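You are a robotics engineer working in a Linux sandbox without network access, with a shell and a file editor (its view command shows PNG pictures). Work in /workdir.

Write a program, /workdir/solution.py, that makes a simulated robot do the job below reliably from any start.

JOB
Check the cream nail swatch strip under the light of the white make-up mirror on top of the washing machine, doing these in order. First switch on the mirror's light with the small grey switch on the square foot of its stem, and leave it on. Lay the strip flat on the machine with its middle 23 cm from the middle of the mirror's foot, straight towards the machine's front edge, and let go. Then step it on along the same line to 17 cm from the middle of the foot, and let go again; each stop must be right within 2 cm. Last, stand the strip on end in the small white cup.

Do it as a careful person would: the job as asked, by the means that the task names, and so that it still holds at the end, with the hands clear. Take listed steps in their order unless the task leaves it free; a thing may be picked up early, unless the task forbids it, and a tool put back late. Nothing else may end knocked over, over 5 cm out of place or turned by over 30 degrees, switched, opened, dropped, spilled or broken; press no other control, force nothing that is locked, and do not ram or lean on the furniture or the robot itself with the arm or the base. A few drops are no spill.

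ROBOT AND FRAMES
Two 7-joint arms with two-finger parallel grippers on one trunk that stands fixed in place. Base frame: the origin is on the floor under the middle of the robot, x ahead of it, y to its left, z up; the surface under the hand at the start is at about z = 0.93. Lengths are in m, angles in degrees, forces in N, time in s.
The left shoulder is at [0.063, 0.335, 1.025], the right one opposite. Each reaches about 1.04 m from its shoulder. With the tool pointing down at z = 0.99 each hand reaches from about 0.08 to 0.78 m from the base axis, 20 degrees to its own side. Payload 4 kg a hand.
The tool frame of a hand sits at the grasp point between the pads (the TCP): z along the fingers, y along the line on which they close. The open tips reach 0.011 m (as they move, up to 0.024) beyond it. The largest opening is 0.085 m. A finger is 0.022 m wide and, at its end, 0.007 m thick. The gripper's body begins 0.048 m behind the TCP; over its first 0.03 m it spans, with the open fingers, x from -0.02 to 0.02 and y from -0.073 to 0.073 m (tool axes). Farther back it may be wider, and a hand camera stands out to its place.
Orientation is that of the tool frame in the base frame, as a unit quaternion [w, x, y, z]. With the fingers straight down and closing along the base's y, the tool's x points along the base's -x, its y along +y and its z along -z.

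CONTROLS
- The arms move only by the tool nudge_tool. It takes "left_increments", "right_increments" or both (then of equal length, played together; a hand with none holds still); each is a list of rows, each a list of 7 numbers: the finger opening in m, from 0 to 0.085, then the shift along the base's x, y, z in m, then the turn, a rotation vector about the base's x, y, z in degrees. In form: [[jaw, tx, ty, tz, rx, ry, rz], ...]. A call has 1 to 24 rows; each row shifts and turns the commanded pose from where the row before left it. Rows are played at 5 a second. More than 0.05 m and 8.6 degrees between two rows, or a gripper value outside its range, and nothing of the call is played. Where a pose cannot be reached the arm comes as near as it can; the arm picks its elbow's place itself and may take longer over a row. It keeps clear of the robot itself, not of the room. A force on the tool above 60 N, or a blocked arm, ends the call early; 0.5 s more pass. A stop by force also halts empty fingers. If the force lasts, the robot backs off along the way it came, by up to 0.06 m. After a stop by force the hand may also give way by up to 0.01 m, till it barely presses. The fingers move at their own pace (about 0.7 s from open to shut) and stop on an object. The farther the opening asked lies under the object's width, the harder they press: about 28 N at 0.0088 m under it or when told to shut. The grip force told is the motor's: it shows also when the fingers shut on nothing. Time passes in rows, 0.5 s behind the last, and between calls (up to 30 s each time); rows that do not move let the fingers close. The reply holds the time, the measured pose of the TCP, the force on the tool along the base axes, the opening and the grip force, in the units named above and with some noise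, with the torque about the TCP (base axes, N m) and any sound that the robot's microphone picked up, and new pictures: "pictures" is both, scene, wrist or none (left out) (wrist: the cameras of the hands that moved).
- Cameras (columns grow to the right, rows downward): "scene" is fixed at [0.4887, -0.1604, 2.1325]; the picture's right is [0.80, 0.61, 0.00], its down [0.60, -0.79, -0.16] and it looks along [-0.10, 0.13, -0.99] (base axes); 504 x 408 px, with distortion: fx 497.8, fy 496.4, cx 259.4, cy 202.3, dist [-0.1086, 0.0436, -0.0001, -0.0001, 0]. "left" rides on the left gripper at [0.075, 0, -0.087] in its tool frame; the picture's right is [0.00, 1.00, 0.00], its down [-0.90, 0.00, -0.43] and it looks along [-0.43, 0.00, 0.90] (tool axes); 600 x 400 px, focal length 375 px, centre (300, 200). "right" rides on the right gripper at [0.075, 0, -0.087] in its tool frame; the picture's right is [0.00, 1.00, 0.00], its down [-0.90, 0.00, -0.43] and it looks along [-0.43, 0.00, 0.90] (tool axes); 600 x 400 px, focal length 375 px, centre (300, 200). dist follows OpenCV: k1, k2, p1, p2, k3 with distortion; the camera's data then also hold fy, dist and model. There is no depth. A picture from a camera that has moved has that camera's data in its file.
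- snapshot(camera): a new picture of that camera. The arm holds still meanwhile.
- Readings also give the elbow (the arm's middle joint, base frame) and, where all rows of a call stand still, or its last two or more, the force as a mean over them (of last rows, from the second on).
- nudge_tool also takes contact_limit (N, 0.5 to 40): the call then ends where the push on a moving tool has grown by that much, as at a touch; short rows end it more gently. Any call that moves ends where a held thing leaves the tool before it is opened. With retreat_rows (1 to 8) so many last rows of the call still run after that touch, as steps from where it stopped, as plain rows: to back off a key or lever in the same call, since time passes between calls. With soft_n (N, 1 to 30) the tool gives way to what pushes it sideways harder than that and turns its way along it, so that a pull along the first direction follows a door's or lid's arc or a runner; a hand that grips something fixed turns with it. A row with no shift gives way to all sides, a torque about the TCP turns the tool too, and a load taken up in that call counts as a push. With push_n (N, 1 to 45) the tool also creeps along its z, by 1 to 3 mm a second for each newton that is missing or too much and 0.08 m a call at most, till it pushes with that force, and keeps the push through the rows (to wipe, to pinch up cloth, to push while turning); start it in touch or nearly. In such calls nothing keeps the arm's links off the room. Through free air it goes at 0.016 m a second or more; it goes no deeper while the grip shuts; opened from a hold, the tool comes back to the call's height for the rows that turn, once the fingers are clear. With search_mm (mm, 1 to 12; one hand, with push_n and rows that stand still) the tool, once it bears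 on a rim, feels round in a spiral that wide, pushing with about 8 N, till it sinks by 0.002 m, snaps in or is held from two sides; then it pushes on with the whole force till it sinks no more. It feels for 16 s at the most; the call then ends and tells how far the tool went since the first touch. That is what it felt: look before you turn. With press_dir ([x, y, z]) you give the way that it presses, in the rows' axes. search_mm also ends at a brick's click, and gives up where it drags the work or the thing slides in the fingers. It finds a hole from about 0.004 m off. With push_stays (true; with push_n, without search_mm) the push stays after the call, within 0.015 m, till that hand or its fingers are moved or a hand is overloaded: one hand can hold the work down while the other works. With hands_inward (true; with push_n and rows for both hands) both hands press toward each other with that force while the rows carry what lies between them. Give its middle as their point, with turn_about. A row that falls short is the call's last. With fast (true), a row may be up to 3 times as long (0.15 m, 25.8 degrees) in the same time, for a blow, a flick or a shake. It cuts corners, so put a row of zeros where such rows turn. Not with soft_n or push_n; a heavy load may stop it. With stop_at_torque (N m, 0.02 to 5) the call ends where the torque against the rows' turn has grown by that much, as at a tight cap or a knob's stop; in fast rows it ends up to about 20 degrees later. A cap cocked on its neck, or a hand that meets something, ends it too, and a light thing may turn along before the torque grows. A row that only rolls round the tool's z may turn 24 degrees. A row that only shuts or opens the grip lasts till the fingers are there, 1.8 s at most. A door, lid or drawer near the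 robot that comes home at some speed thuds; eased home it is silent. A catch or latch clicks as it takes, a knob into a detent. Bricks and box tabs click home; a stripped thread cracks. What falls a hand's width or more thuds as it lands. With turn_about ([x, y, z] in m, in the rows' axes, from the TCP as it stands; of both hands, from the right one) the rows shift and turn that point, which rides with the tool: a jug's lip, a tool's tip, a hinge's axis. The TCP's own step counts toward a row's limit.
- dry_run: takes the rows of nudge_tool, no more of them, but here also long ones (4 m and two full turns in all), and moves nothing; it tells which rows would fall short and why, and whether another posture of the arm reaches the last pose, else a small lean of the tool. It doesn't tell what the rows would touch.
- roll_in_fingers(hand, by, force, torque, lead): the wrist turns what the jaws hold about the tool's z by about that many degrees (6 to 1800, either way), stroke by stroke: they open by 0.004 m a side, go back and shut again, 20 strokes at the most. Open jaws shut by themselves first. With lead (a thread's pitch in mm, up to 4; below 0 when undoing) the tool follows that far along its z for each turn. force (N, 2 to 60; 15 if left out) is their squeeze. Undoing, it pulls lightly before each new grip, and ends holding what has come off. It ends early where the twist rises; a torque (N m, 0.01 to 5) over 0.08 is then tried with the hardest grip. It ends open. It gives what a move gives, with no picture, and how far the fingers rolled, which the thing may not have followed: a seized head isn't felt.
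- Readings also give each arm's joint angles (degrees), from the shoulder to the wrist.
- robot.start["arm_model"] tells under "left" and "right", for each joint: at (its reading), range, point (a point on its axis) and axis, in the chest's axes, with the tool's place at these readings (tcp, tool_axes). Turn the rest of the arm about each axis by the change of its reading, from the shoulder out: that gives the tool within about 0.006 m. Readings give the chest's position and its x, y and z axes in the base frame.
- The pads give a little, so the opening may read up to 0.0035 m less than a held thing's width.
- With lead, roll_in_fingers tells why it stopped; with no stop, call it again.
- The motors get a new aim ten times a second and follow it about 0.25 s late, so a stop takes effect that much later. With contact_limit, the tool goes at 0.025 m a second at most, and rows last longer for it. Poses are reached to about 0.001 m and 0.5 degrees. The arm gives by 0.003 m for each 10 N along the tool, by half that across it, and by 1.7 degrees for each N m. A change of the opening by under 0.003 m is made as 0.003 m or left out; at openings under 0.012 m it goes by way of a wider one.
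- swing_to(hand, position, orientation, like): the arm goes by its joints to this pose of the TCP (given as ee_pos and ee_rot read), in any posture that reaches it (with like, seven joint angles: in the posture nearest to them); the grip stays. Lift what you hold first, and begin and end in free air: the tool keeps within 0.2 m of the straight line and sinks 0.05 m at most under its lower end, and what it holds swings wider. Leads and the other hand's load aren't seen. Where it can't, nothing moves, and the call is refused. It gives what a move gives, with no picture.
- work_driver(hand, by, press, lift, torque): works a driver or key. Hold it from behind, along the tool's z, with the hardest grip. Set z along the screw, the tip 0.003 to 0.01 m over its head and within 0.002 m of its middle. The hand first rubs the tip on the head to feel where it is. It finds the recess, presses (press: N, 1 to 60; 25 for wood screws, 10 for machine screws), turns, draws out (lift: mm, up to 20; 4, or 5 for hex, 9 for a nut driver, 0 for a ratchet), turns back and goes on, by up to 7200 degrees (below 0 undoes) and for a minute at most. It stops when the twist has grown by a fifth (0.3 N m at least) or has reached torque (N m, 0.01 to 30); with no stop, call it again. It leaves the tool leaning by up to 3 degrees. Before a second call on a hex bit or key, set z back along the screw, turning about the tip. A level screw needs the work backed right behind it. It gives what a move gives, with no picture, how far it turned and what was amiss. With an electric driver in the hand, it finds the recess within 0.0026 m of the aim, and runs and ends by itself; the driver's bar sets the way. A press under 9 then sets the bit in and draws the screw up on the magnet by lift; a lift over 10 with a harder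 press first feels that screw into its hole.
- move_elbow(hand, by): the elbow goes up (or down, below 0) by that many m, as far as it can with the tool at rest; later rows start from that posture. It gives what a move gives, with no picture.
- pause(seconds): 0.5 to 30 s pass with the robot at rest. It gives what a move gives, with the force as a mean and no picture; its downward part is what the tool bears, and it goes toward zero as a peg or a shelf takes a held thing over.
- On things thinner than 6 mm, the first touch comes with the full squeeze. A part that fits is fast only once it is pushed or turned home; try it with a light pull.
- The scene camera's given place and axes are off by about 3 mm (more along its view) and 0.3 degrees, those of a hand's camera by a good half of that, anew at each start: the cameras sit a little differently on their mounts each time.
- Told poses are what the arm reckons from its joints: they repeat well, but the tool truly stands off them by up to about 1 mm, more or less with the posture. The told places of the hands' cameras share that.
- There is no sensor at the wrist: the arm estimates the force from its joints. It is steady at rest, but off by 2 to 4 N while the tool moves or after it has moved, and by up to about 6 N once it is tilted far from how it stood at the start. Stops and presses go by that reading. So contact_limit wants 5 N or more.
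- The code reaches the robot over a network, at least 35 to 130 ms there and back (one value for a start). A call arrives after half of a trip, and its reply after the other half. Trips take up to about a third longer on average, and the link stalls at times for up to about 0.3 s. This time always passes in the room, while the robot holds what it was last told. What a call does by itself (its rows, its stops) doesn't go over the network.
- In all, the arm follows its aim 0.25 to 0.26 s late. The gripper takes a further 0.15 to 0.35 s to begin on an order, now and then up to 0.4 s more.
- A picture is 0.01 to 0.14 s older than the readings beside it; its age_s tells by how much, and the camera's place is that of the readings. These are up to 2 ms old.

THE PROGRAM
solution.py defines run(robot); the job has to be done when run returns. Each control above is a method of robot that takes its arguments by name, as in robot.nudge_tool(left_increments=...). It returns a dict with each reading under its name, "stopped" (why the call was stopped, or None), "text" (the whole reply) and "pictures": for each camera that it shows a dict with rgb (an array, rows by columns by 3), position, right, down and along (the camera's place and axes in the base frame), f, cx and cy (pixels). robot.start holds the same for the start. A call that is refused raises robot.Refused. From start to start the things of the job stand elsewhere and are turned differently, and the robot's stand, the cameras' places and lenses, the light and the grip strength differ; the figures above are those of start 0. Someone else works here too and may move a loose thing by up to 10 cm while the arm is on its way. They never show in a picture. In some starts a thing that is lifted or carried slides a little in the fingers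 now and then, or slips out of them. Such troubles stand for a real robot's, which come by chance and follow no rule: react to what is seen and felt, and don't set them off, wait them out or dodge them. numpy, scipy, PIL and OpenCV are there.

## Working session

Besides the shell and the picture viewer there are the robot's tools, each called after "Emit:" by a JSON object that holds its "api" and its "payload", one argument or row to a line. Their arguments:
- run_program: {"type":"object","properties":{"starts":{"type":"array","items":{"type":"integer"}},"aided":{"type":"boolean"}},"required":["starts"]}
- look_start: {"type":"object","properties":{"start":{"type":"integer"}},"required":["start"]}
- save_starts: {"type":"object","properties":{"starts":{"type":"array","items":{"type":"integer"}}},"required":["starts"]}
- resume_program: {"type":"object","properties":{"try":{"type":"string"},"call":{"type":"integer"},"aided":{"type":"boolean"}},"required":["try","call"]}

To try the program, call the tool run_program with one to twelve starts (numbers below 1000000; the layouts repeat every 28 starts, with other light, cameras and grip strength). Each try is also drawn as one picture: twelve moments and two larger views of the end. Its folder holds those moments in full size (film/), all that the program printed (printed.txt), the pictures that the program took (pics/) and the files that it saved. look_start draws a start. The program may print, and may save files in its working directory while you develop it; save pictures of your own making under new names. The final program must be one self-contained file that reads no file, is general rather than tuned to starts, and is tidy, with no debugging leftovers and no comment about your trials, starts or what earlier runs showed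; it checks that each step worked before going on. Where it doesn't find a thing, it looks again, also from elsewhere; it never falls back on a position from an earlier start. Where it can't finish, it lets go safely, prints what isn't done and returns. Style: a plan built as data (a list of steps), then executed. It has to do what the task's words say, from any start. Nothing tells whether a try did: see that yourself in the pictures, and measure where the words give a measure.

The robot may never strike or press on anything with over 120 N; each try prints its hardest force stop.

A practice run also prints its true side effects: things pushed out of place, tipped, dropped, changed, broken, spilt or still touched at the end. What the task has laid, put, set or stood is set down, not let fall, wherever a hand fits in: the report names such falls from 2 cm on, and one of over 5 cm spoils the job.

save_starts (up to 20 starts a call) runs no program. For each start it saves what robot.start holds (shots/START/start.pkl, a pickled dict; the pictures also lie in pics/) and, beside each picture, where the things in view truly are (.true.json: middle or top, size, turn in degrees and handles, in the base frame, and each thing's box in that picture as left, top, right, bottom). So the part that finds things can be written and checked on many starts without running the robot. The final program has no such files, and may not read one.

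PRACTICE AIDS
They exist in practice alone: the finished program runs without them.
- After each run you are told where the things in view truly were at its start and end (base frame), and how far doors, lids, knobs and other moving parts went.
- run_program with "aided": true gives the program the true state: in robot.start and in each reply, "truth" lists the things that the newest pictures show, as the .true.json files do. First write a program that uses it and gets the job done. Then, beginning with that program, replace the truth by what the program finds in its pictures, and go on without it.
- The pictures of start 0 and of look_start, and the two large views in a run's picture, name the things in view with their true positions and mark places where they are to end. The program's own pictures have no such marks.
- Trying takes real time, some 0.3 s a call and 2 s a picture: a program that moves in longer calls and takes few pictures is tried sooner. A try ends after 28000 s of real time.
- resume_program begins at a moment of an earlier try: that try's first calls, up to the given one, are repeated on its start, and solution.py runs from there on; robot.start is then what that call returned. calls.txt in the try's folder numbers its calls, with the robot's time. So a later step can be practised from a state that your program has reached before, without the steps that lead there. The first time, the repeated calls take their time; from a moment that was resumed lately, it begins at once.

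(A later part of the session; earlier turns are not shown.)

View /workdir/m1.png

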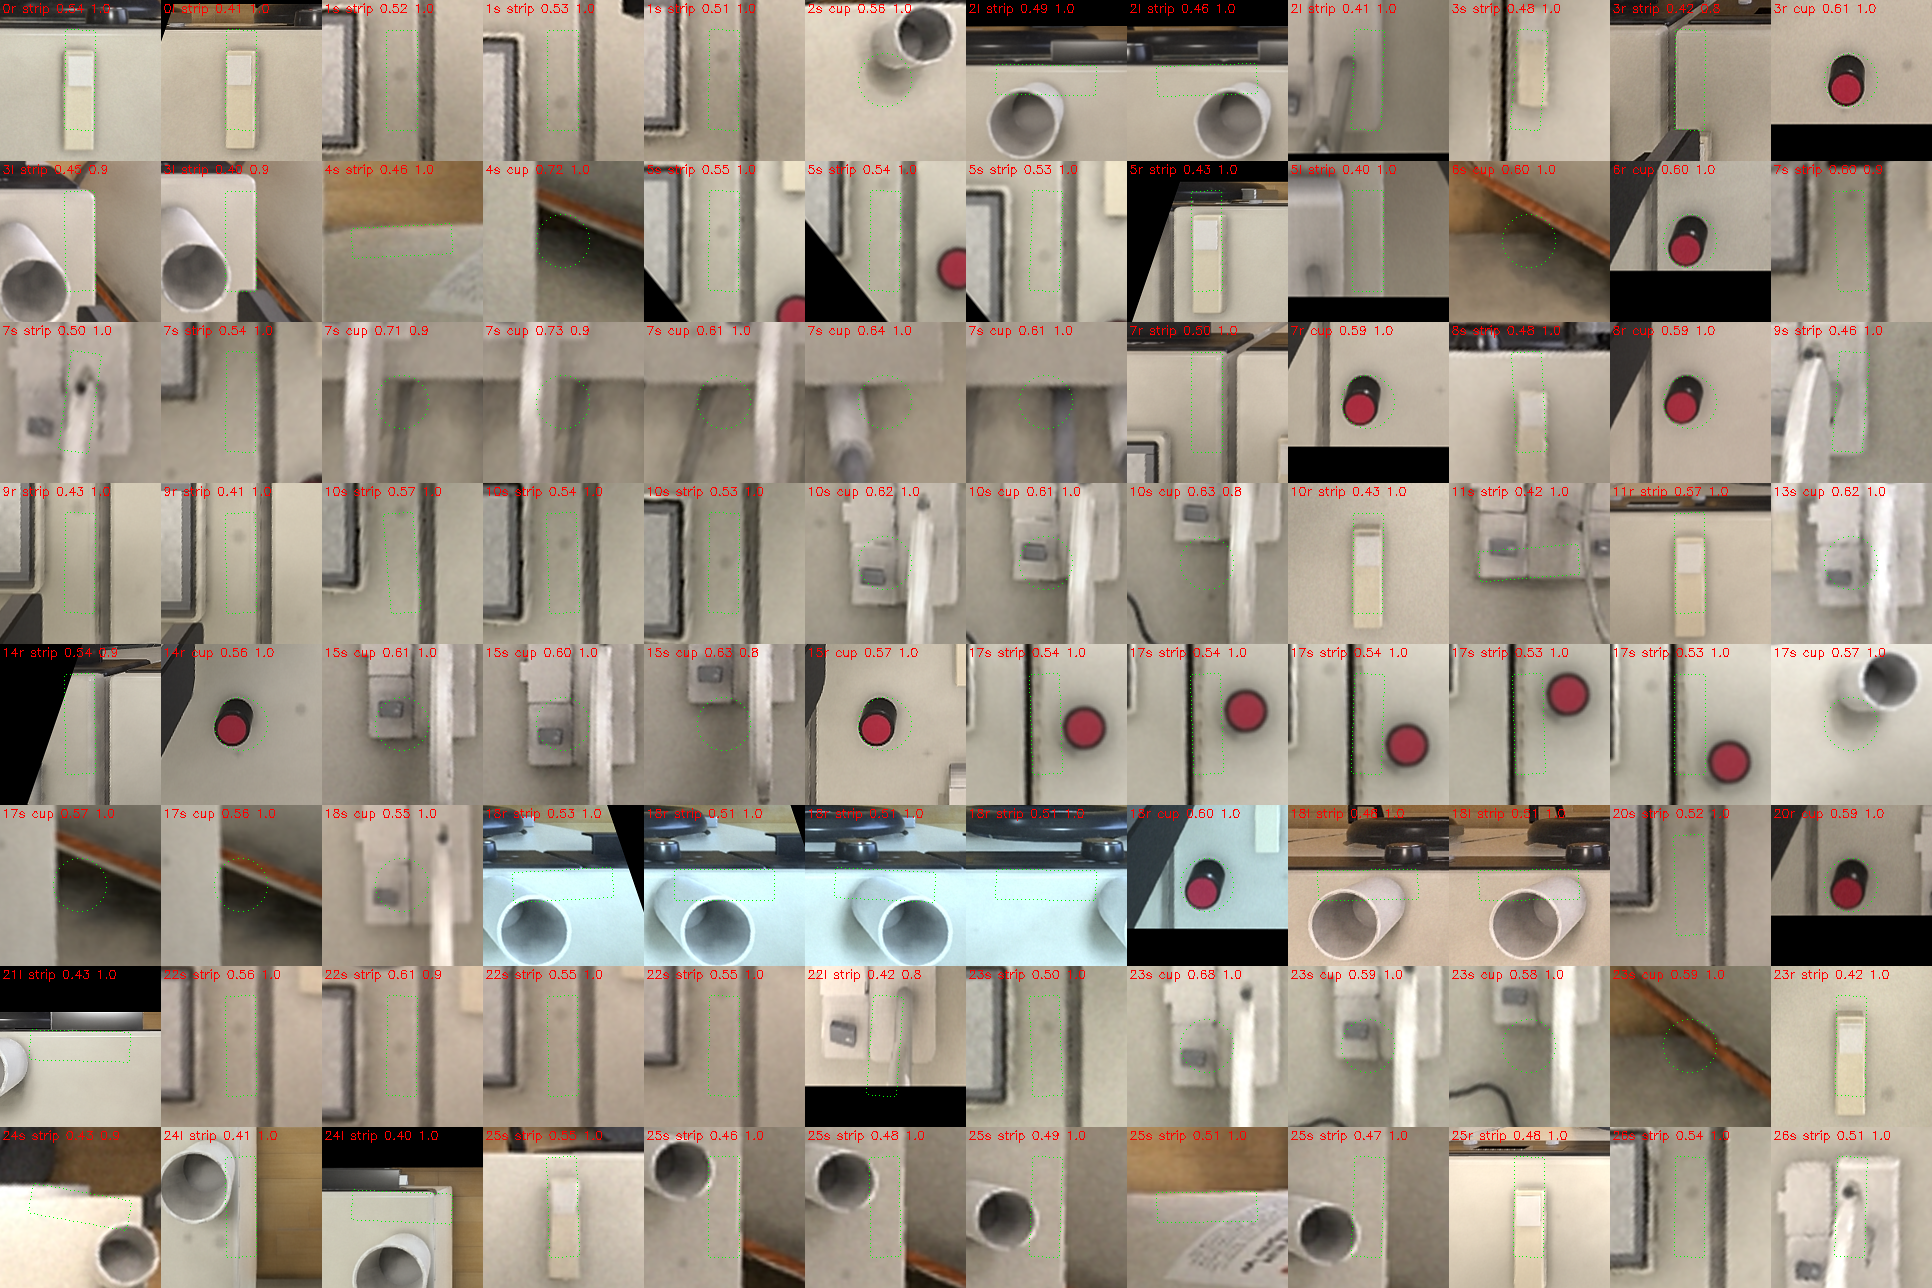

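```bash
cd /workdir; ls; ls src runs; cat src/1_base.py src/2_see.py src/3_arm.py
```

```text
c1.png
c2.png
crop.py
e1.py
e2.py
geo.py
kin.py
lib.py
m1.png
m2.png
mont.py
o1.txt
o2.txt
pics
r_cup.png
r_mirror.png
r_strip.png
runs
shots
solution.py
src
start0
t1.py
t2.py
t3.py
t4.py
t5.py
t6.py
tab.py
tab2.py
runs:
003_start0
004_start0

src:
1_base.py
2_see.py
3_arm.py
"""Check a nail swatch strip under a make-up mirror's light, then stand it in a cup.

The job is the list of steps in PLAN. Things are found by fitting outlines of
their shapes to the pictures, and every move is first tried on a model of the
arm and of what stands around it. Lengths are in m, angles in radians unless a
name or a note says degrees.
"""
import itertools
from collections import namedtuple

import cv2
import numpy as np
from scipy import fft, ndimage
from scipy.spatial.transform import Rotation

TOP = 0.93                          # height of the machine's top
UP = np.array([0.0, 0.0, 1.0])
STRIP = np.array([0.100, 0.030, 0.012])
CUP_HEIGHT, CUP_RADIUS, CUP_FLOOR = 0.075, 0.030, 0.005
# In the mirror's frame: origin under the foot's middle, y towards the stem.
ROCKER_ON_END = np.array([0.037, -0.0195, 0.032])
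HEAD_CENTRE = np.array([0.0, 0.030, 0.200])


# ---------------------------------------------------------------- geometry

def frame(position=(0, 0, 0), axes=np.eye(3)):
    """Rigid transform(s) as 4 x 4 matrices."""
    position, axes = np.asarray(position, float), np.asarray(axes, float)
    shape = np.broadcast_shapes(position.shape[:-1], axes.shape[:-2])
    pose = np.zeros(shape + (4, 4))
    pose[..., :3, :3], pose[..., :3, 3], pose[..., 3, 3] = axes, position, 1
    return pose


def turn(order, *angles):
    """Rotation matrices from intrinsic Euler angles."""
    angles = np.stack(np.broadcast_arrays(*angles), -1)
    matrices = Rotation.from_euler(order, angles.reshape(-1, len(order))).as_matrix()
    return matrices.reshape(angles.shape[:-1] + (3, 3))


def standing(place):
    """Frame(s) on the machine's top from (x, y, yaw)."""
    x, y, yaw = np.moveaxis(np.asarray(place, float), -1, 0)
    return frame(np.stack([x, y, np.full_like(x, TOP)], -1), turn("Z", yaw))


def carried(pose, points):
    """Points (m, 3) of a frame or of n frames, in the base frame."""
    return points @ np.swapaxes(pose[..., :3, :3], -1, -2) + pose[..., None, :3, 3]


def shifted(pose, by):
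    pose = pose.copy()
    pose[..., :3, 3] += by
    return pose


def grid(*axes):
    return np.array(list(itertools.product(*axes)), float)


def heading(yaw):
    return np.array([np.cos(yaw), np.sin(yaw)])


def apart(a, b):
    return float(np.hypot(a[0] - b[0], a[1] - b[1]))


# -------------------------------------------------------------- perception

class View:
    """A picture as log brightness, yellowness and redness, with its camera."""

    def __init__(self, picture, offset=(0, 0, 0)):
        self.camera = picture
        self.eye = np.asarray(picture["position"], float) + offset
        self.axes = np.array([picture[k] for k in ("right", "down", "along")], float)
        self.rgb = cv2.GaussianBlur(np.asarray(picture["rgb"], np.float32), (0, 0), 0.7)
        red, green, blue = np.moveaxis(np.log(self.rgb + 6), -1, 0)
        self.light = (red + green + blue) / 3
        self.yellow = (red + green) / 2 - blue
        self.red = red - green
        self.clear = np.ones(self.light.shape, np.float32)

    def project(self, points):
        camera = self.camera
        x, y, depth = np.moveaxis((points - self.eye) @ self.axes.T, -1, 0)
        ahead = np.maximum(depth, 1e-3)
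        x, y = x / ahead, y / ahead
        if "dist" in camera:
            k1, k2, p1, p2, k3 = camera["dist"]
            r = np.minimum(x * x + y * y, 1.0)
            gain = 1 + r * (k1 + r * (k2 + r * k3))
            x, y = (x * gain + 2 * p1 * x * y + p2 * (r + 2 * x * x),
                    y * gain + 2 * p2 * x * y + p1 * (r + 2 * y * y))
        return (camera["cx"] + camera["f"] * x - 0.5,
                camera["cy"] + camera.get("fy", camera["f"]) * y - 0.5, depth)

    def sample(self, points, *layers):
        """The layers' values at the points, then whether the points can be seen."""
        u, v = (np.float32(np.clip(a, -9, 9999)).reshape(-1, a.shape[-1])
                for a in self.project(points)[:2])
        values = [cv2.remap(layer, u, v, cv2.INTER_LINEAR, borderMode=cv2.BORDER_REPLICATE)
                  for layer in layers]
        values.append(cv2.remap(self.clear, u, v, cv2.INTER_LINEAR) > 0.99)
        return [a.reshape(points.shape[:-1]) for a in values]

    def hide_spheres(self, spheres):
        u, v, depth = self.project(spheres[:, :3])
        for x, y, z, radius in zip(u, v, depth, spheres[:, 3]):
            if z > radius + 0.01 and abs(x) + abs(y) < 3000:
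                size = self.camera["f"] * radius / z
                cv2.circle(self.clear, (round(x), round(y)), int(size + 1), 0, -1)

    def hide_hull(self, points):
        u, v, depth = self.project(points)
        corners = np.clip(np.c_[u, v][depth > 0.01], -5000, 5000)
        if len(corners) > 2:
            cv2.fillConvexPoly(self.clear, cv2.convexHull(np.int32(corners)), 0)

    def pixel_size(self, point):
        return np.linalg.norm(point - self.eye) / self.camera["f"]


def outline(corners, height, weight=1.0, closed=False, near_side=False):
    """Points along a level path that has its lighter side on the left.

    A row holds a point, the way to the lighter side, a weight, and whether the
    point only shows when the camera is on its darker side.
    """
    corners = np.array(corners, float)
    ends = np.roll(corners, -1, 0) if closed else corners[1:]
    rows = []
    for a, b in zip(corners, ends):
        length = np.linalg.norm(b - a)
        count = max(1, round(length / 0.004))
        along = (b - a) / length
        rows += [[*(a + (b - a) * (k + 0.5) / count), height, -along[1], along[0], 0,
                  weight * length / count, near_side] for k in range(count)]
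    return np.array(rows)


def rectangle(x0, x1, y0, y1):
    return [(x0, y0), (x1, y0), (x1, y1), (x0, y1)]


def circle(radius, count=32):
    return radius * heading(np.arange(count) * 2 * np.pi / count).T


def patch(x0, x1, y0, y1, height):
    return grid(np.linspace(x0, x1, 7), np.linspace(y0, y1, 5), [height])


def median_of(view, pose, points):
    """Median light, yellowness and redness at the points in sight, or NaN."""
    *layers, seen = view.sample(carried(pose, points), view.light, view.yellow, view.red)
    if seen.sum() < 5:
        return np.full(3, np.nan)
    return np.array([np.median(layer[seen]) for layer in layers])


def box_edges(length, width, height):
    corners = rectangle(-length / 2, length / 2, -width / 2, width / 2)
    return np.vstack([outline(corners, height, closed=True),
                      outline(corners, 0.0, 0.5, closed=True, near_side=True)])


def looks_cream(view, pose, height=STRIP[2], width=STRIP[1]):
    """A good part of the face is yellower than the top on both sides of it."""
    sides = [median_of(view, pose, patch(-0.04, 0.04, s * 0.034, s * 0.042, 0)) for s in (-1, 1)]
    face = [median_of(view, pose, patch(x, x + 0.025, -width / 4, width / 4, height))
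            for x in (-0.04, -0.0125, 0.015)]
    sides, face = (np.array([v for v in values if np.isfinite(v[0])]) for values in (sides, face))
    if not len(sides) or not len(face):
        return False
    top = sides[np.argmax(sides[:, 0])]
    light, yellow, red = face[np.argmax(face[:, 1])] - top
    return light > -0.2 and 0.012 < yellow < 0.15 and red < 0.08


def looks_like_mirror(view, pose):
    """The rocker is a grey spot on the white foot."""
    rocker = median_of(view, pose, patch(0.033, 0.041, -0.038, -0.022, 0.029))
    lid = median_of(view, pose, patch(-0.05, -0.01, -0.045, -0.02, 0.027))
    return not (rocker[0] - lid[0] > -0.15 or rocker[0] - lid[0] < -1.6 or lid[1] > 0.3)


def looks_like_cup(view, pose):
    """A grey inside within a light rim."""
    def ring(radius):
        return median_of(view, pose, np.c_[circle(radius), np.full(32, CUP_HEIGHT)])
    inside, rim = ring(0.016), ring(0.029)
    return 0.08 < rim[0] - inside[0] < 1.6 and rim[0] > 4.3 and inside[2] < 0.15


# edges: outline rows; level: height of most of them; turns: how far it can turn
# before it looks the same; least: the lowest fit believed; test: a colour check.
Shape = namedtuple("Shape", "edges level turns least test")

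SHAPES = {
    "mirror": Shape(np.vstack([
        outline(rectangle(0.030, 0.044, -0.042, -0.016)[::-1], 0.029, 2.5, closed=True),
        outline([(-0.062, -0.052), (-0.040, -0.052), (-0.040, -0.060), (-0.020, -0.060),
                 (-0.020, -0.052), (0.002, -0.052), (0.002, -0.008), (-0.062, -0.008)],
                0.027, closed=True),
        outline([(0.004, -0.052), (0.065, -0.052), (0.065, -0.009)], 0.020, 0.6),
        outline(rectangle(-0.064, 0.064, -0.004, 0.059), 0.021, 0.5, closed=True),
    ]), 0.027, 2 * np.pi, 0.25, looks_like_mirror),
    "strip": Shape(box_edges(*STRIP), STRIP[2], np.pi, 0.3, looks_cream),
    "cup": Shape(outline(circle(0.0266)[::-1], CUP_HEIGHT, closed=True),
                 CUP_HEIGHT, 0.0, 0.4, looks_like_cup),
}

Sighting = namedtuple("Sighting", "place fit seen")


def outline_fit(view, edges, poses, reach):
    """For each pose: how well the outline lies on edges (to 1), and its share in sight."""
    points = carried(poses, edges[:, :3])
    across = edges[:, 3:6] @ np.swapaxes(poses[:, :3, :3], 1, 2)
    lighter, seen_lighter = view.sample(points + reach * across, view.light)
    darker, seen_darker = view.sample(points - reach * across, view.light)
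    sight = points - view.eye
    facing = (sight * across).sum(-1) > 0.1 * np.linalg.norm(sight, axis=-1)
    weight = edges[:, 6] * (facing | (edges[:, 7] == 0))
    weight /= weight.sum(1, keepdims=True)
    weight *= seen_lighter & seen_darker
    step = lighter - darker
    seen = weight.sum(1)
    return (weight * step / (0.06 + np.abs(step))).sum(1) / np.maximum(seen, 0.6), seen


def settle(view, edges, to_pose, guess, steps):
    """Climb to the best outline fit over three numbers; to_pose makes frames of them."""
    guess = np.array(guess, float)
    pixel = view.pixel_size(to_pose(guess)[:3, 3])
    moves = grid(*[(0, -s, s) if s else (0,) for s in steps])
    for scale in (1.0, 0.5, 0.25, 0.1):
        reach = max(1.3 * pixel, 0.002 * scale)
        for _ in range(8):
            trials = guess + scale * moves
            fit, seen = outline_fit(view, edges, to_pose(trials), reach)
            best = np.argmax(fit)
            guess = trials[best]
            if best == 0:
                break
    return Sighting(guess, float(fit[best]), float(seen[best]))


def from_above(view, bounds, height, cell, *layers):
    """The layers as they lie on a level plane, after the x and y of its cells."""
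    xs, ys = np.arange(bounds[0], bounds[1], cell), np.arange(bounds[2], bounds[3], cell)
    plane = np.stack(np.broadcast_arrays(xs[:, None], ys, TOP + height), -1)
    return xs, ys, *view.sample(plane, *layers)


def likely_places(view, shape, bounds, count=8, cell=0.002):
    """Places where the shape's outline correlates best with the picture's edges."""
    wider = np.add(bounds, [-0.09, 0.09, -0.09, 0.09])
    xs, ys, light, seen = from_above(view, wider, shape.level, cell, view.light)
    slope = (ndimage.gaussian_filter(light, 1.1, (1, 0))
             + 1j * ndimage.gaussian_filter(light, 1.1, (0, 1)))
    slope *= ndimage.binary_erosion(seen, iterations=2) / (0.015 + np.abs(slope))
    size = [fft.next_fast_len(n) for n in slope.shape]
    spectrum = fft.fft2(slope.astype(np.complex64), size)
    edges = shape.edges[shape.edges[:, 7] == 0]
    yaws = np.arange(0, shape.turns + 1e-9, np.radians(5))
    fits = []
    for yaw in yaws:
        spin = np.exp(1j * yaw)
        spots = (edges[:, 0] + 1j * edges[:, 1]) * spin / cell
        kernel = np.zeros(size, np.complex64)
        np.add.at(kernel, (np.rint(spots.real).astype(int), np.rint(spots.imag).astype(int)),
                  (edges[:, 3] + 1j * edges[:, 4]) * spin * edges[:, 6])
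        fits.append(fft.ifft2(spectrum * fft.fft2(kernel).conj()).real[:len(xs), :len(ys)])
    fit, best_yaw = np.max(fits, 0), yaws[np.argmax(fits, 0)]
    inside = ((xs >= bounds[0]) & (xs <= bounds[1]))[:, None] & (ys >= bounds[2]) & (ys <= bounds[3])
    peaks = np.argwhere((fit == ndimage.maximum_filter(fit, 9)) & inside & (fit > 0))
    peaks = sorted(peaks, key=lambda p: -fit[p[0], p[1]])[:count]
    return [(xs[i], ys[j], best_yaw[i, j]) for i, j in peaks]


def find(view, name, bounds):
    """The best believable sighting of a thing within bounds (x0, x1, y0, y1), or None."""
    shape = SHAPES[name]
    steps = (0.002, 0.002, 0.04 if shape.turns else 0)
    sightings = [settle(view, shape.edges, standing, place, steps)
                 for place in likely_places(view, shape, bounds)]
    sightings = [s for s in sightings if s.fit > shape.least and s.seen > 0.5
                 and shape.test(view, standing(s.place))]
    return max(sightings, key=lambda s: s.fit, default=None)


# -------------------------------------------------------------- kinematics

def tip_reach(opening):
    """How far the finger tips stand beyond the TCP; they swing on links."""
    return np.sqrt(0.0571 ** 2 - (opening / 2 - 0.005) ** 2) - 0.032


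def hand_spheres(opening):
    """Spheres (x, y, z, radius) in the tool frame that cover fingers, hand and wrist."""
    tip, half = tip_reach(opening), opening / 2
    knuckle = np.array([0, 0.056 + 0.14 * half, -0.06 - 0.55 * half, 0.013])
    side = [(x, half + 0.0035, tip - back, 0.004)
            for x in (-0.0075, 0, 0.0075) for back in np.linspace(0.0035, 0.035, 5)]
    side += [(x, half + 0.007, tip - back, 0.007)
             for x in (-0.004, 0.004) for back in (0.014, 0.024, 0.034)]
    side += [(x, half + 0.011, tip - 0.046, 0.011) for x in (-0.008, 0.008)]
    side += list(np.linspace((0, half + 0.024, tip - 0.048, 0.013), knuckle, 4))
    side += list(np.linspace((0, half + 0.006, tip - 0.06, 0.02), (0, 0.014, -0.072, 0.024), 2))
    side += [(-0.047, 0.01, z, 0.017) for z in (-0.084, -0.108)] + [(0.055, 0.03, -0.158, 0.024)]
    middle = [(0, 0, z, 0.042) for z in np.arange(-0.11, -0.3, -0.03)]
    middle += [(0.08, 0, -0.097, 0.022), (0.056, 0, -0.115, 0.014), (0.06, 0, -0.158, 0.024)]
    return np.vstack([side, np.multiply(side, (1, -1, 1, 1)), middle])


class Arm:
    """One arm's kinematics. Methods take n postures (n, 7) at once."""

    def __init__(self, start, hand):
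        model = start["arm_model"][hand]
        chest = frame(start["chest position"], np.transpose(start["chest axes"]))
        self.rest = np.radians(model["at"])
        self.limits = np.radians(model["range"])
        self.points = carried(chest, np.array(model["point"]))
        self.axes = np.array(model["axis"]) @ chest[:3, :3].T
        self.axes /= np.linalg.norm(self.axes, axis=1, keepdims=True)
        tool_axes = Rotation.from_matrix(np.transpose(model["tool_axes"])).as_matrix()
        self.tool = chest @ frame(model["tcp"], tool_axes)

    def forward(self, postures):
        """The tool's poses, and a point on and the direction of each joint's axis."""
        axes, origin, points, directions = np.eye(3), np.zeros((len(postures), 3)), [], []
        for point, axis, angle in zip(self.points, self.axes, (postures - self.rest).T):
            cross = np.cross(np.eye(3), axis)
            points.append(axes @ point + origin)
            angle = angle[:, None, None]
            axes = axes @ (np.eye(3) + np.sin(angle) * cross + (1 - np.cos(angle)) * (cross @ cross))
            directions.append(axes @ axis)
            origin = points[-1] - axes @ point
        return frame(origin, axes) @ self.tool, np.stack(points, 1), np.stack(directions, 1)

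    def spheres(self, postures, tool_spheres):
        """Centres (n, m, 3) and radii (m) of the tool's spheres and the arm's links."""
        tools, points, _ = self.forward(postures)
        links = [np.linspace(points[:, a], points[:, b], 6, axis=1)[:, 1:] for a, b in ((1, 3), (3, 5))]
        centres = np.concatenate([carried(tools, tool_spheres[:, :3]), *links], 1)
        return centres, np.r_[tool_spheres[:, 3], np.full(10, 0.06)]
```

```bash
cd /workdir; cat kin.py geo.py e1.py e2.py tab2.py; cat solution.py
```

```text
import numpy as np
from scipy.spatial.transform import Rotation as Rot
def quat(R):
    x,y,z,w=Rot.from_matrix(R).as_quat(); return [float(w),float(x),float(y),float(z)]
def mat(q): return Rot.from_quat([q[1],q[2],q[3],q[0]]).as_matrix()
def ori(az,lean,roll=0):
    """roll 0: camera on top/far side"""
    return Rot.from_euler('ZYZ',[az,180-lean,roll+180],degrees=True).as_matrix()
class Arm:
    def __init__(s,start,hand):
        m=start['arm_model'][hand]; C=np.array(start['chest axes']).T; o=np.array(start['chest position'])
        s.q0=np.radians(m['at']); s.lim=np.radians(m['range']); s.pt=np.array(m['point'])@C.T+o; s.ax=np.array(m['axis'])@C.T
        s.ax/=np.linalg.norm(s.ax,axis=1)[:,None]
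        s.tcp=C@m['tcp']+o; s.R0=Rot.from_matrix(C@np.array(m['tool_axes']).T).as_matrix()
        s.K=np.array([np.cross(np.eye(3),a) for a in s.ax])
    def fk(s,q):
        q=np.atleast_2d(q); d=q-s.q0; n=len(q); R=np.broadcast_to(np.eye(3),(n,3,3)); t=np.zeros((n,3)); P=[];A=[]
        for i in range(7):
            p=R@s.pt[i]+t; P.append(p); A.append(R@s.ax[i])
            R=R@(np.eye(3)+np.sin(d[:,i,None,None])*s.K[i]+(1-np.cos(d[:,i,None,None]))*(s.K[i]@s.K[i])); t=p-R@s.pt[i]
        return R@s.tcp+t,R@s.R0,np.stack(P,1),np.stack(A,1)
    def step(s,q,p,R):
        x,Q,P,A=s.fk(q); J=np.concatenate([np.cross(A,x[:,None]-P),0.3*A],2).transpose(0,2,1)
        e=np.concatenate([p-x,0.3*Rot.from_matrix(R@Q.transpose(0,2,1)).as_rotvec()],1)
        return J,e
    def track(s,q,p,R,it=6):
        q=np.atleast_2d(q).copy()
        for _ in range(it):
            J,e=s.step(q,p,R); q+=(J.transpose(0,2,1)@np.linalg.solve(J@J.transpose(0,2,1)+1e-4*np.eye(6),e[...,None]))[...,0]
        return q
import json,cv2,numpy as np
def load(p):
    c=json.load(open(p+'.json')); c={k:(np.array(v) if isinstance(v,list) else v) for k,v in c.items()}
    c['rgb']=cv2.imread(p+'.png')[:,:,::-1].copy(); return c
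def ray(c,u,v):
    x=(u-c['cx'])/c['f']; y=(v-c['cy'])/c.get('fy',c['f'])
    if 'dist' in c:
        x,y=cv2.undistortPoints(np.array([[[x,y]]],float),np.eye(3),np.array(c['dist'],float))[0,0]
    d=c['along']+x*c['right']+y*c['down']; return d/np.linalg.norm(d)
def at(c,u,v,val,ax=2):
    d=ray(c,u,v); return c['position']+d*(val-c['position'][ax])/d[ax]
def tri(*obs,off=None):
    A=np.zeros((3,3));b=np.zeros(3);L=[]
    for k,(c,u,v) in enumerate(obs):
        d=ray(c,u,v);P=np.eye(3)-np.outer(d,d);o=c['position']-(0 if off is None else np.array(off[k]));A+=P;b+=P@o;L.append((P,o))
    X=np.linalg.solve(A,b); return X,[round(float(np.linalg.norm(P@(X-o))),4) for P,o in L]
def proj(c,X):
    d=np.asarray(X)-c['position']; z=d@c['along']; x=d@c['right']/z; y=d@c['down']/z
    if 'dist' in c:
        k1,k2,p1,p2,k3=c['dist']; r=x*x+y*y; s=1+k1*r+k2*r*r+k3*r**3
        x,y=x*s+2*p1*x*y+p2*(r+2*x*x),y*s+p1*(r+2*y*y)+2*p2*x*y
    return np.stack([c['cx']+c['f']*x,c['cy']+c.get('fy',c['f'])*y],-1)
def truth(s):
    T={}
    for c in ['scene','left','right']:
        for t in json.load(open(f'shots/{s}/pics/000_{c}.true.json'))['things']: T[t['name']]=t
    return dict(mirror=np.array(T['mirror light switch']['pivot'][:2])-[.037,-.028],strip=np.array(T['nail swatch']['centre'][:2]),cup=np.array(T['rinsing cup']['centre'][:2]),top=np.array(T['washer top']['top'][:2]))
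def rect(c,xy,z,half,res):
    g=np.arange(-half,half+1e-9,res); X,Y=np.meshgrid(g+xy[0],g+xy[1],indexing='ij')
    uv=proj(c,np.stack([X,Y,np.full_like(X,z)],-1)).astype(np.float32)
    return cv2.remap(c['rgb'],uv[...,0],uv[...,1],cv2.INTER_CUBIC)
import sys,pickle,time
from lib import *
from geo import truth
np.set_printoptions(precision=1,suppress=True,linewidth=170)
def views(s):
    st=pickle.load(open(f'shots/{s}/start.pkl','rb')); sp=[]
    for h in('left','right'):
        c,r=Arm(st,h).spheres(np.radians([st[h+'_joint angles']]),hand_spheres(.085)); sp.append(np.c_[c[0],r+.003])
    out={}
    for k,p in st['pictures'].items():
        v=View(p); v.hide_spheres(np.vstack(sp)); x=truth(s)['top'][0]+.02
        if k=='scene': v.hide_hull(grid([x,x+.3],np.linspace(-1,1,21),[1.45,1.6]))
        out[k]=v
    return out
if __name__=='__main__':
  for s in range(int(sys.argv[1]),int(sys.argv[2])):
    T=truth(s); V=views(s)
    for k,v in V.items():
        line=f'{s} {k:5s}'
        for n,sh in SHAPES.items():
            t=time.time()
            S=[settle(v,sh.edges,standing,p,(.002,.002,.04 if sh.turns else 0)) for p in likely_places(v,sh,(.28,1.05,-.42,.42))]
            ok=[x for x in S if apart(x.place,T[n])<.02]; bad=[x for x in S if apart(x.place,T[n])>=.02 and x.seen>.5]
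            b=max(ok,key=lambda x:x.fit,default=None)
            line+=f' | {n} '+(f'{b.fit:.2f} s{b.seen:.2f} {int(sh.test(v,standing(b.place)))} {(b.place[:2]-T[n])*1000} {(np.degrees(b.place[2])+90)%180-90:.0f}' if b else '--')
            line+=f' F {max([x.fit for x in bad],default=0):.2f}/{max([x.fit for x in bad if sh.test(v,standing(x.place))],default=0):.2f}'
        print(line,flush=True)
from e1 import *
from geo import rect
tiles=[]
for s in range(0,40):
    T=truth(s); V=views(s)
    for k,v in V.items():
        for n,sh in SHAPES.items():
            if n=='mirror': continue
            S=[settle(v,sh.edges,standing,p,(.002,.002,.04 if sh.turns else 0)) for p in likely_places(v,sh,(T['top'][0]-.32,T['top'][0]+.32,-.42,.42))]
            for x in S:
                if apart(x.place,T[n])>=.02 and x.seen>.5 and x.fit>(.4 if n=='strip' else .55) and sh.test(v,standing(x.place)):
                    im=np.ascontiguousarray(rect(v.camera,x.place,TOP+sh.level,.08,.001)[:,:,::-1])
                    for p in carried(standing(x.place),sh.edges[:,:3]): cv2.circle(im,(int((p[1]-x.place[1])*1000+80),int((p[0]-x.place[0])*1000+80)),0,(0,255,0))
                    cv2.putText(im,f'{s}{k[0]} {n} {x.fit:.2f} {x.seen:.1f}',(2,12),0,.4,(0,0,255)); tiles.append(im)
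print(len(tiles)); tiles=tiles[:96]; tiles+=[tiles[0]*0]*(-len(tiles)%12)
cv2.imwrite('m1.png',np.vstack([np.hstack(tiles[i:i+12]) for i in range(0,len(tiles),12)]))
import json,pickle,glob,sys
import numpy as np
for s in range(int(sys.argv[1]),int(sys.argv[2])):
    T={}
    for c in ['scene','left','right']:
        for t in json.load(open(f'shots/{s}/pics/000_{c}.true.json'))['things']: T[t['name']]=t
    g=lambda n,k='centre':T.get(n,{}).get(k)
    print(s,'sw',g('mirror light switch'),g('mirror light switch','axis'),'strip',g('nail swatch')[:2],g('nail swatch','yaw'),'cup',g('rinsing cup')[:2],'pot',(g('gel polish pot') or [None])[:2],'top',g('washer top','top'), [n for n in T if not any(k in n for k in ['washer','mirror','swatch','cup','pot','dryer','lint'])])
import numpy as np
from scipy.spatial.transform import Rotation as Rot
def quat(R):
    x,y,z,w=Rot.from_matrix(R).as_quat(); return [float(w),float(x),float(y),float(z)]
def mat(q): return Rot.from_quat([q[1],q[2],q[3],q[0]]).as_matrix()
def ori(az,lean,roll=0):
    """roll 0: camera on top/far side"""
    return Rot.from_euler('ZYZ',[az,180-lean,roll+180],degrees=True).as_matrix()
class Arm:
    def __init__(s,start,hand):
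        m=start['arm_model'][hand]; C=np.array(start['chest axes']).T; o=np.array(start['chest position'])
        s.q0=np.radians(m['at']); s.lim=np.radians(m['range']); s.pt=np.array(m['point'])@C.T+o; s.ax=np.array(m['axis'])@C.T
        s.ax/=np.linalg.norm(s.ax,axis=1)[:,None]
        s.tcp=C@m['tcp']+o; s.R0=Rot.from_matrix(C@np.array(m['tool_axes']).T).as_matrix()
        s.K=np.array([np.cross(np.eye(3),a) for a in s.ax])
    def fk(s,q):
        q=np.atleast_2d(q); d=q-s.q0; n=len(q); R=np.broadcast_to(np.eye(3),(n,3,3)); t=np.zeros((n,3)); P=[];A=[]
        for i in range(7):
            p=R@s.pt[i]+t; P.append(p); A.append(R@s.ax[i])
            R=R@(np.eye(3)+np.sin(d[:,i,None,None])*s.K[i]+(1-np.cos(d[:,i,None,None]))*(s.K[i]@s.K[i])); t=p-R@s.pt[i]
        return R@s.tcp+t,R@s.R0,np.stack(P,1),np.stack(A,1)
    def step(s,q,p,R):
        x,Q,P,A=s.fk(q); J=np.concatenate([np.cross(A,x[:,None]-P),0.3*A],2).transpose(0,2,1)
        e=np.concatenate([p-x,0.3*Rot.from_matrix(R@Q.transpose(0,2,1)).as_rotvec()],1)
        return J,e
    def track(s,q,p,R,it=6):
        q=np.atleast_2d(q).copy()
        for _ in range(it):
            J,e=s.step(q,p,R); q+=(J.transpose(0,2,1)@np.linalg.solve(J@J.transpose(0,2,1)+1e-4*np.eye(6),e[...,None]))[...,0]
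        return q
import pickle
def run(robot):
    st={'r':robot.start}; log=[]
    A={h:Arm(robot.start,h) for h in('left','right')}
    jaws={'left':.085,'right':.085}
    def note(h,r,tag,pred=None):
        st['r']=r; log.append((tag,r)); q=np.radians(r[h+'_joint angles']); x,R,P,_=A[h].fk(q)
        print(tag,h,r['stopped'],r[h+'_ee_pos'],r[h+'_joint angles'],r['t'],'F',r[h+'_wrist_force'],'w',r[h+'_gripper_width'],'fkerr',np.round(x[0]-r[h+'_ee_pos'],4),'\n      pred',None if pred is None else np.round(np.degrees(pred[0]),1),[ (k,v) for k,v in r.items() if 'sound' in k or 'hear' in k])
    def go(h,p,R,jaw=None,step=.04,**k):
        if jaw is not None: jaws[h]=jaw
        r=st['r']; p0=np.array(r[h+'_ee_pos']); R0=mat(r[h+'_ee_rot'])
        d=np.array(p)-p0; w=Rot.from_matrix(R@R0.T).as_rotvec(degrees=True)
        n=int(max(1,np.ceil(np.linalg.norm(d)/step),np.ceil(np.linalg.norm(w)/8)))
        q=np.radians(r[h+'_joint angles'])
        for i in range(1,n+1): q=A[h].track(q,p0+d*i/n,Rot.from_rotvec(w*i/n,degrees=True).as_matrix()@R0)
        rows=[[jaws[h],*(d/n),*(w/n)]]*n
        for i in range(0,n,24):
            r=robot.nudge_tool(**{h+'_increments':[list(map(float,x)) for x in rows[i:i+24]]},**k)
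        note(h,r,'go %s'%np.round(p,4),q); return r
    def swing(h,q):
        x,R,_,_=A[h].fk(np.radians(q))
        r=robot.swing_to(hand=h,position=x[0].tolist(),orientation=quat(R[0]),like=q); note(h,r,'swing %s'%q)
    def snap(*cs):
        for c in cs:
            r=robot.snapshot(camera=c); log.append(('snap',r))
    T={t['name']:t for t in robot.start['truth']}
    m=np.array(T['make-up mirror head']['pivot'])*[1,1,0]+[0,-0.03,0.93]
    swing('right',[25,5,0,80,0,90,-30]); swing('left',[30,5,0,80,0,90,-30])
    go('right',[.36,-.2,1.15],ori(0,0)); go('left',[.36,.12,1.2],ori(-60,30));go('left',[.36,.06,1.2],ori(-90,60)); snap('left')
    go('right',[.36,-.2,1.15],ori(0,0),jaw=.03); snap('left')
    go('right',[.36,-.2,1.15],ori(0,0,45));go('right',[.36,-.2,1.15],ori(0,0,90)); snap('left')
    go('right',[.36,-.2,1.15],ori(0,0,90),jaw=.0); snap('left')
    go('right',[.36,-.2,1.15],ori(0,0,90),jaw=.06); snap('left')
    go('left',[.33,.35,1.2],ori(0,25)); go('right',[.4,-.2,1.1],ori(0,0))
    for jaw,lean in((0,0),(.045,0),(.03,0),(.03,45),(0,45)):
        go('right',[.46,-.2,.965],ori(0,lean),jaw=jaw)
        go('right',[.46,-.2,.94],ori(0,lean),step=.002,contact_limit=6); print(st['r']['text'][:200])
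        go('right',[.46,-.2,.98],ori(0,lean))
    R=ori(35,40); tips=np.array([[x,y,.024] for x in(-.011,.011) for y in(-.007,.007)])@R.T; low=tips[np.argsort(tips[:,2])[:2]].mean(0)
    tgt=m+[.037,-.028+.011,.032]
    go('right',[.46,-.2,1.08],R)
    go('right',tgt-low+[0,0,.012]-.1*R[:,2],R); snap('right','scene')
    go('right',tgt-low+[0,0,.012],R); snap('right')
    r=go('right',tgt-low-[0,0,.012],R,step=.002,contact_limit=12); print(r['text']); print([t for t in r['truth'] if 'switch' in t['name']]); snap('right')
    go('right',tgt-low+[0,0,.012],R)
    go('right',tgt-low+[0,0,.012]-.1*R[:,2],R); snap('right','scene')
    go('right',[.36,-.2,1.15],ori(0,25),jaw=.085); snap('right','scene','left')
    pickle.dump(log,open('log.pkl','wb'))
```

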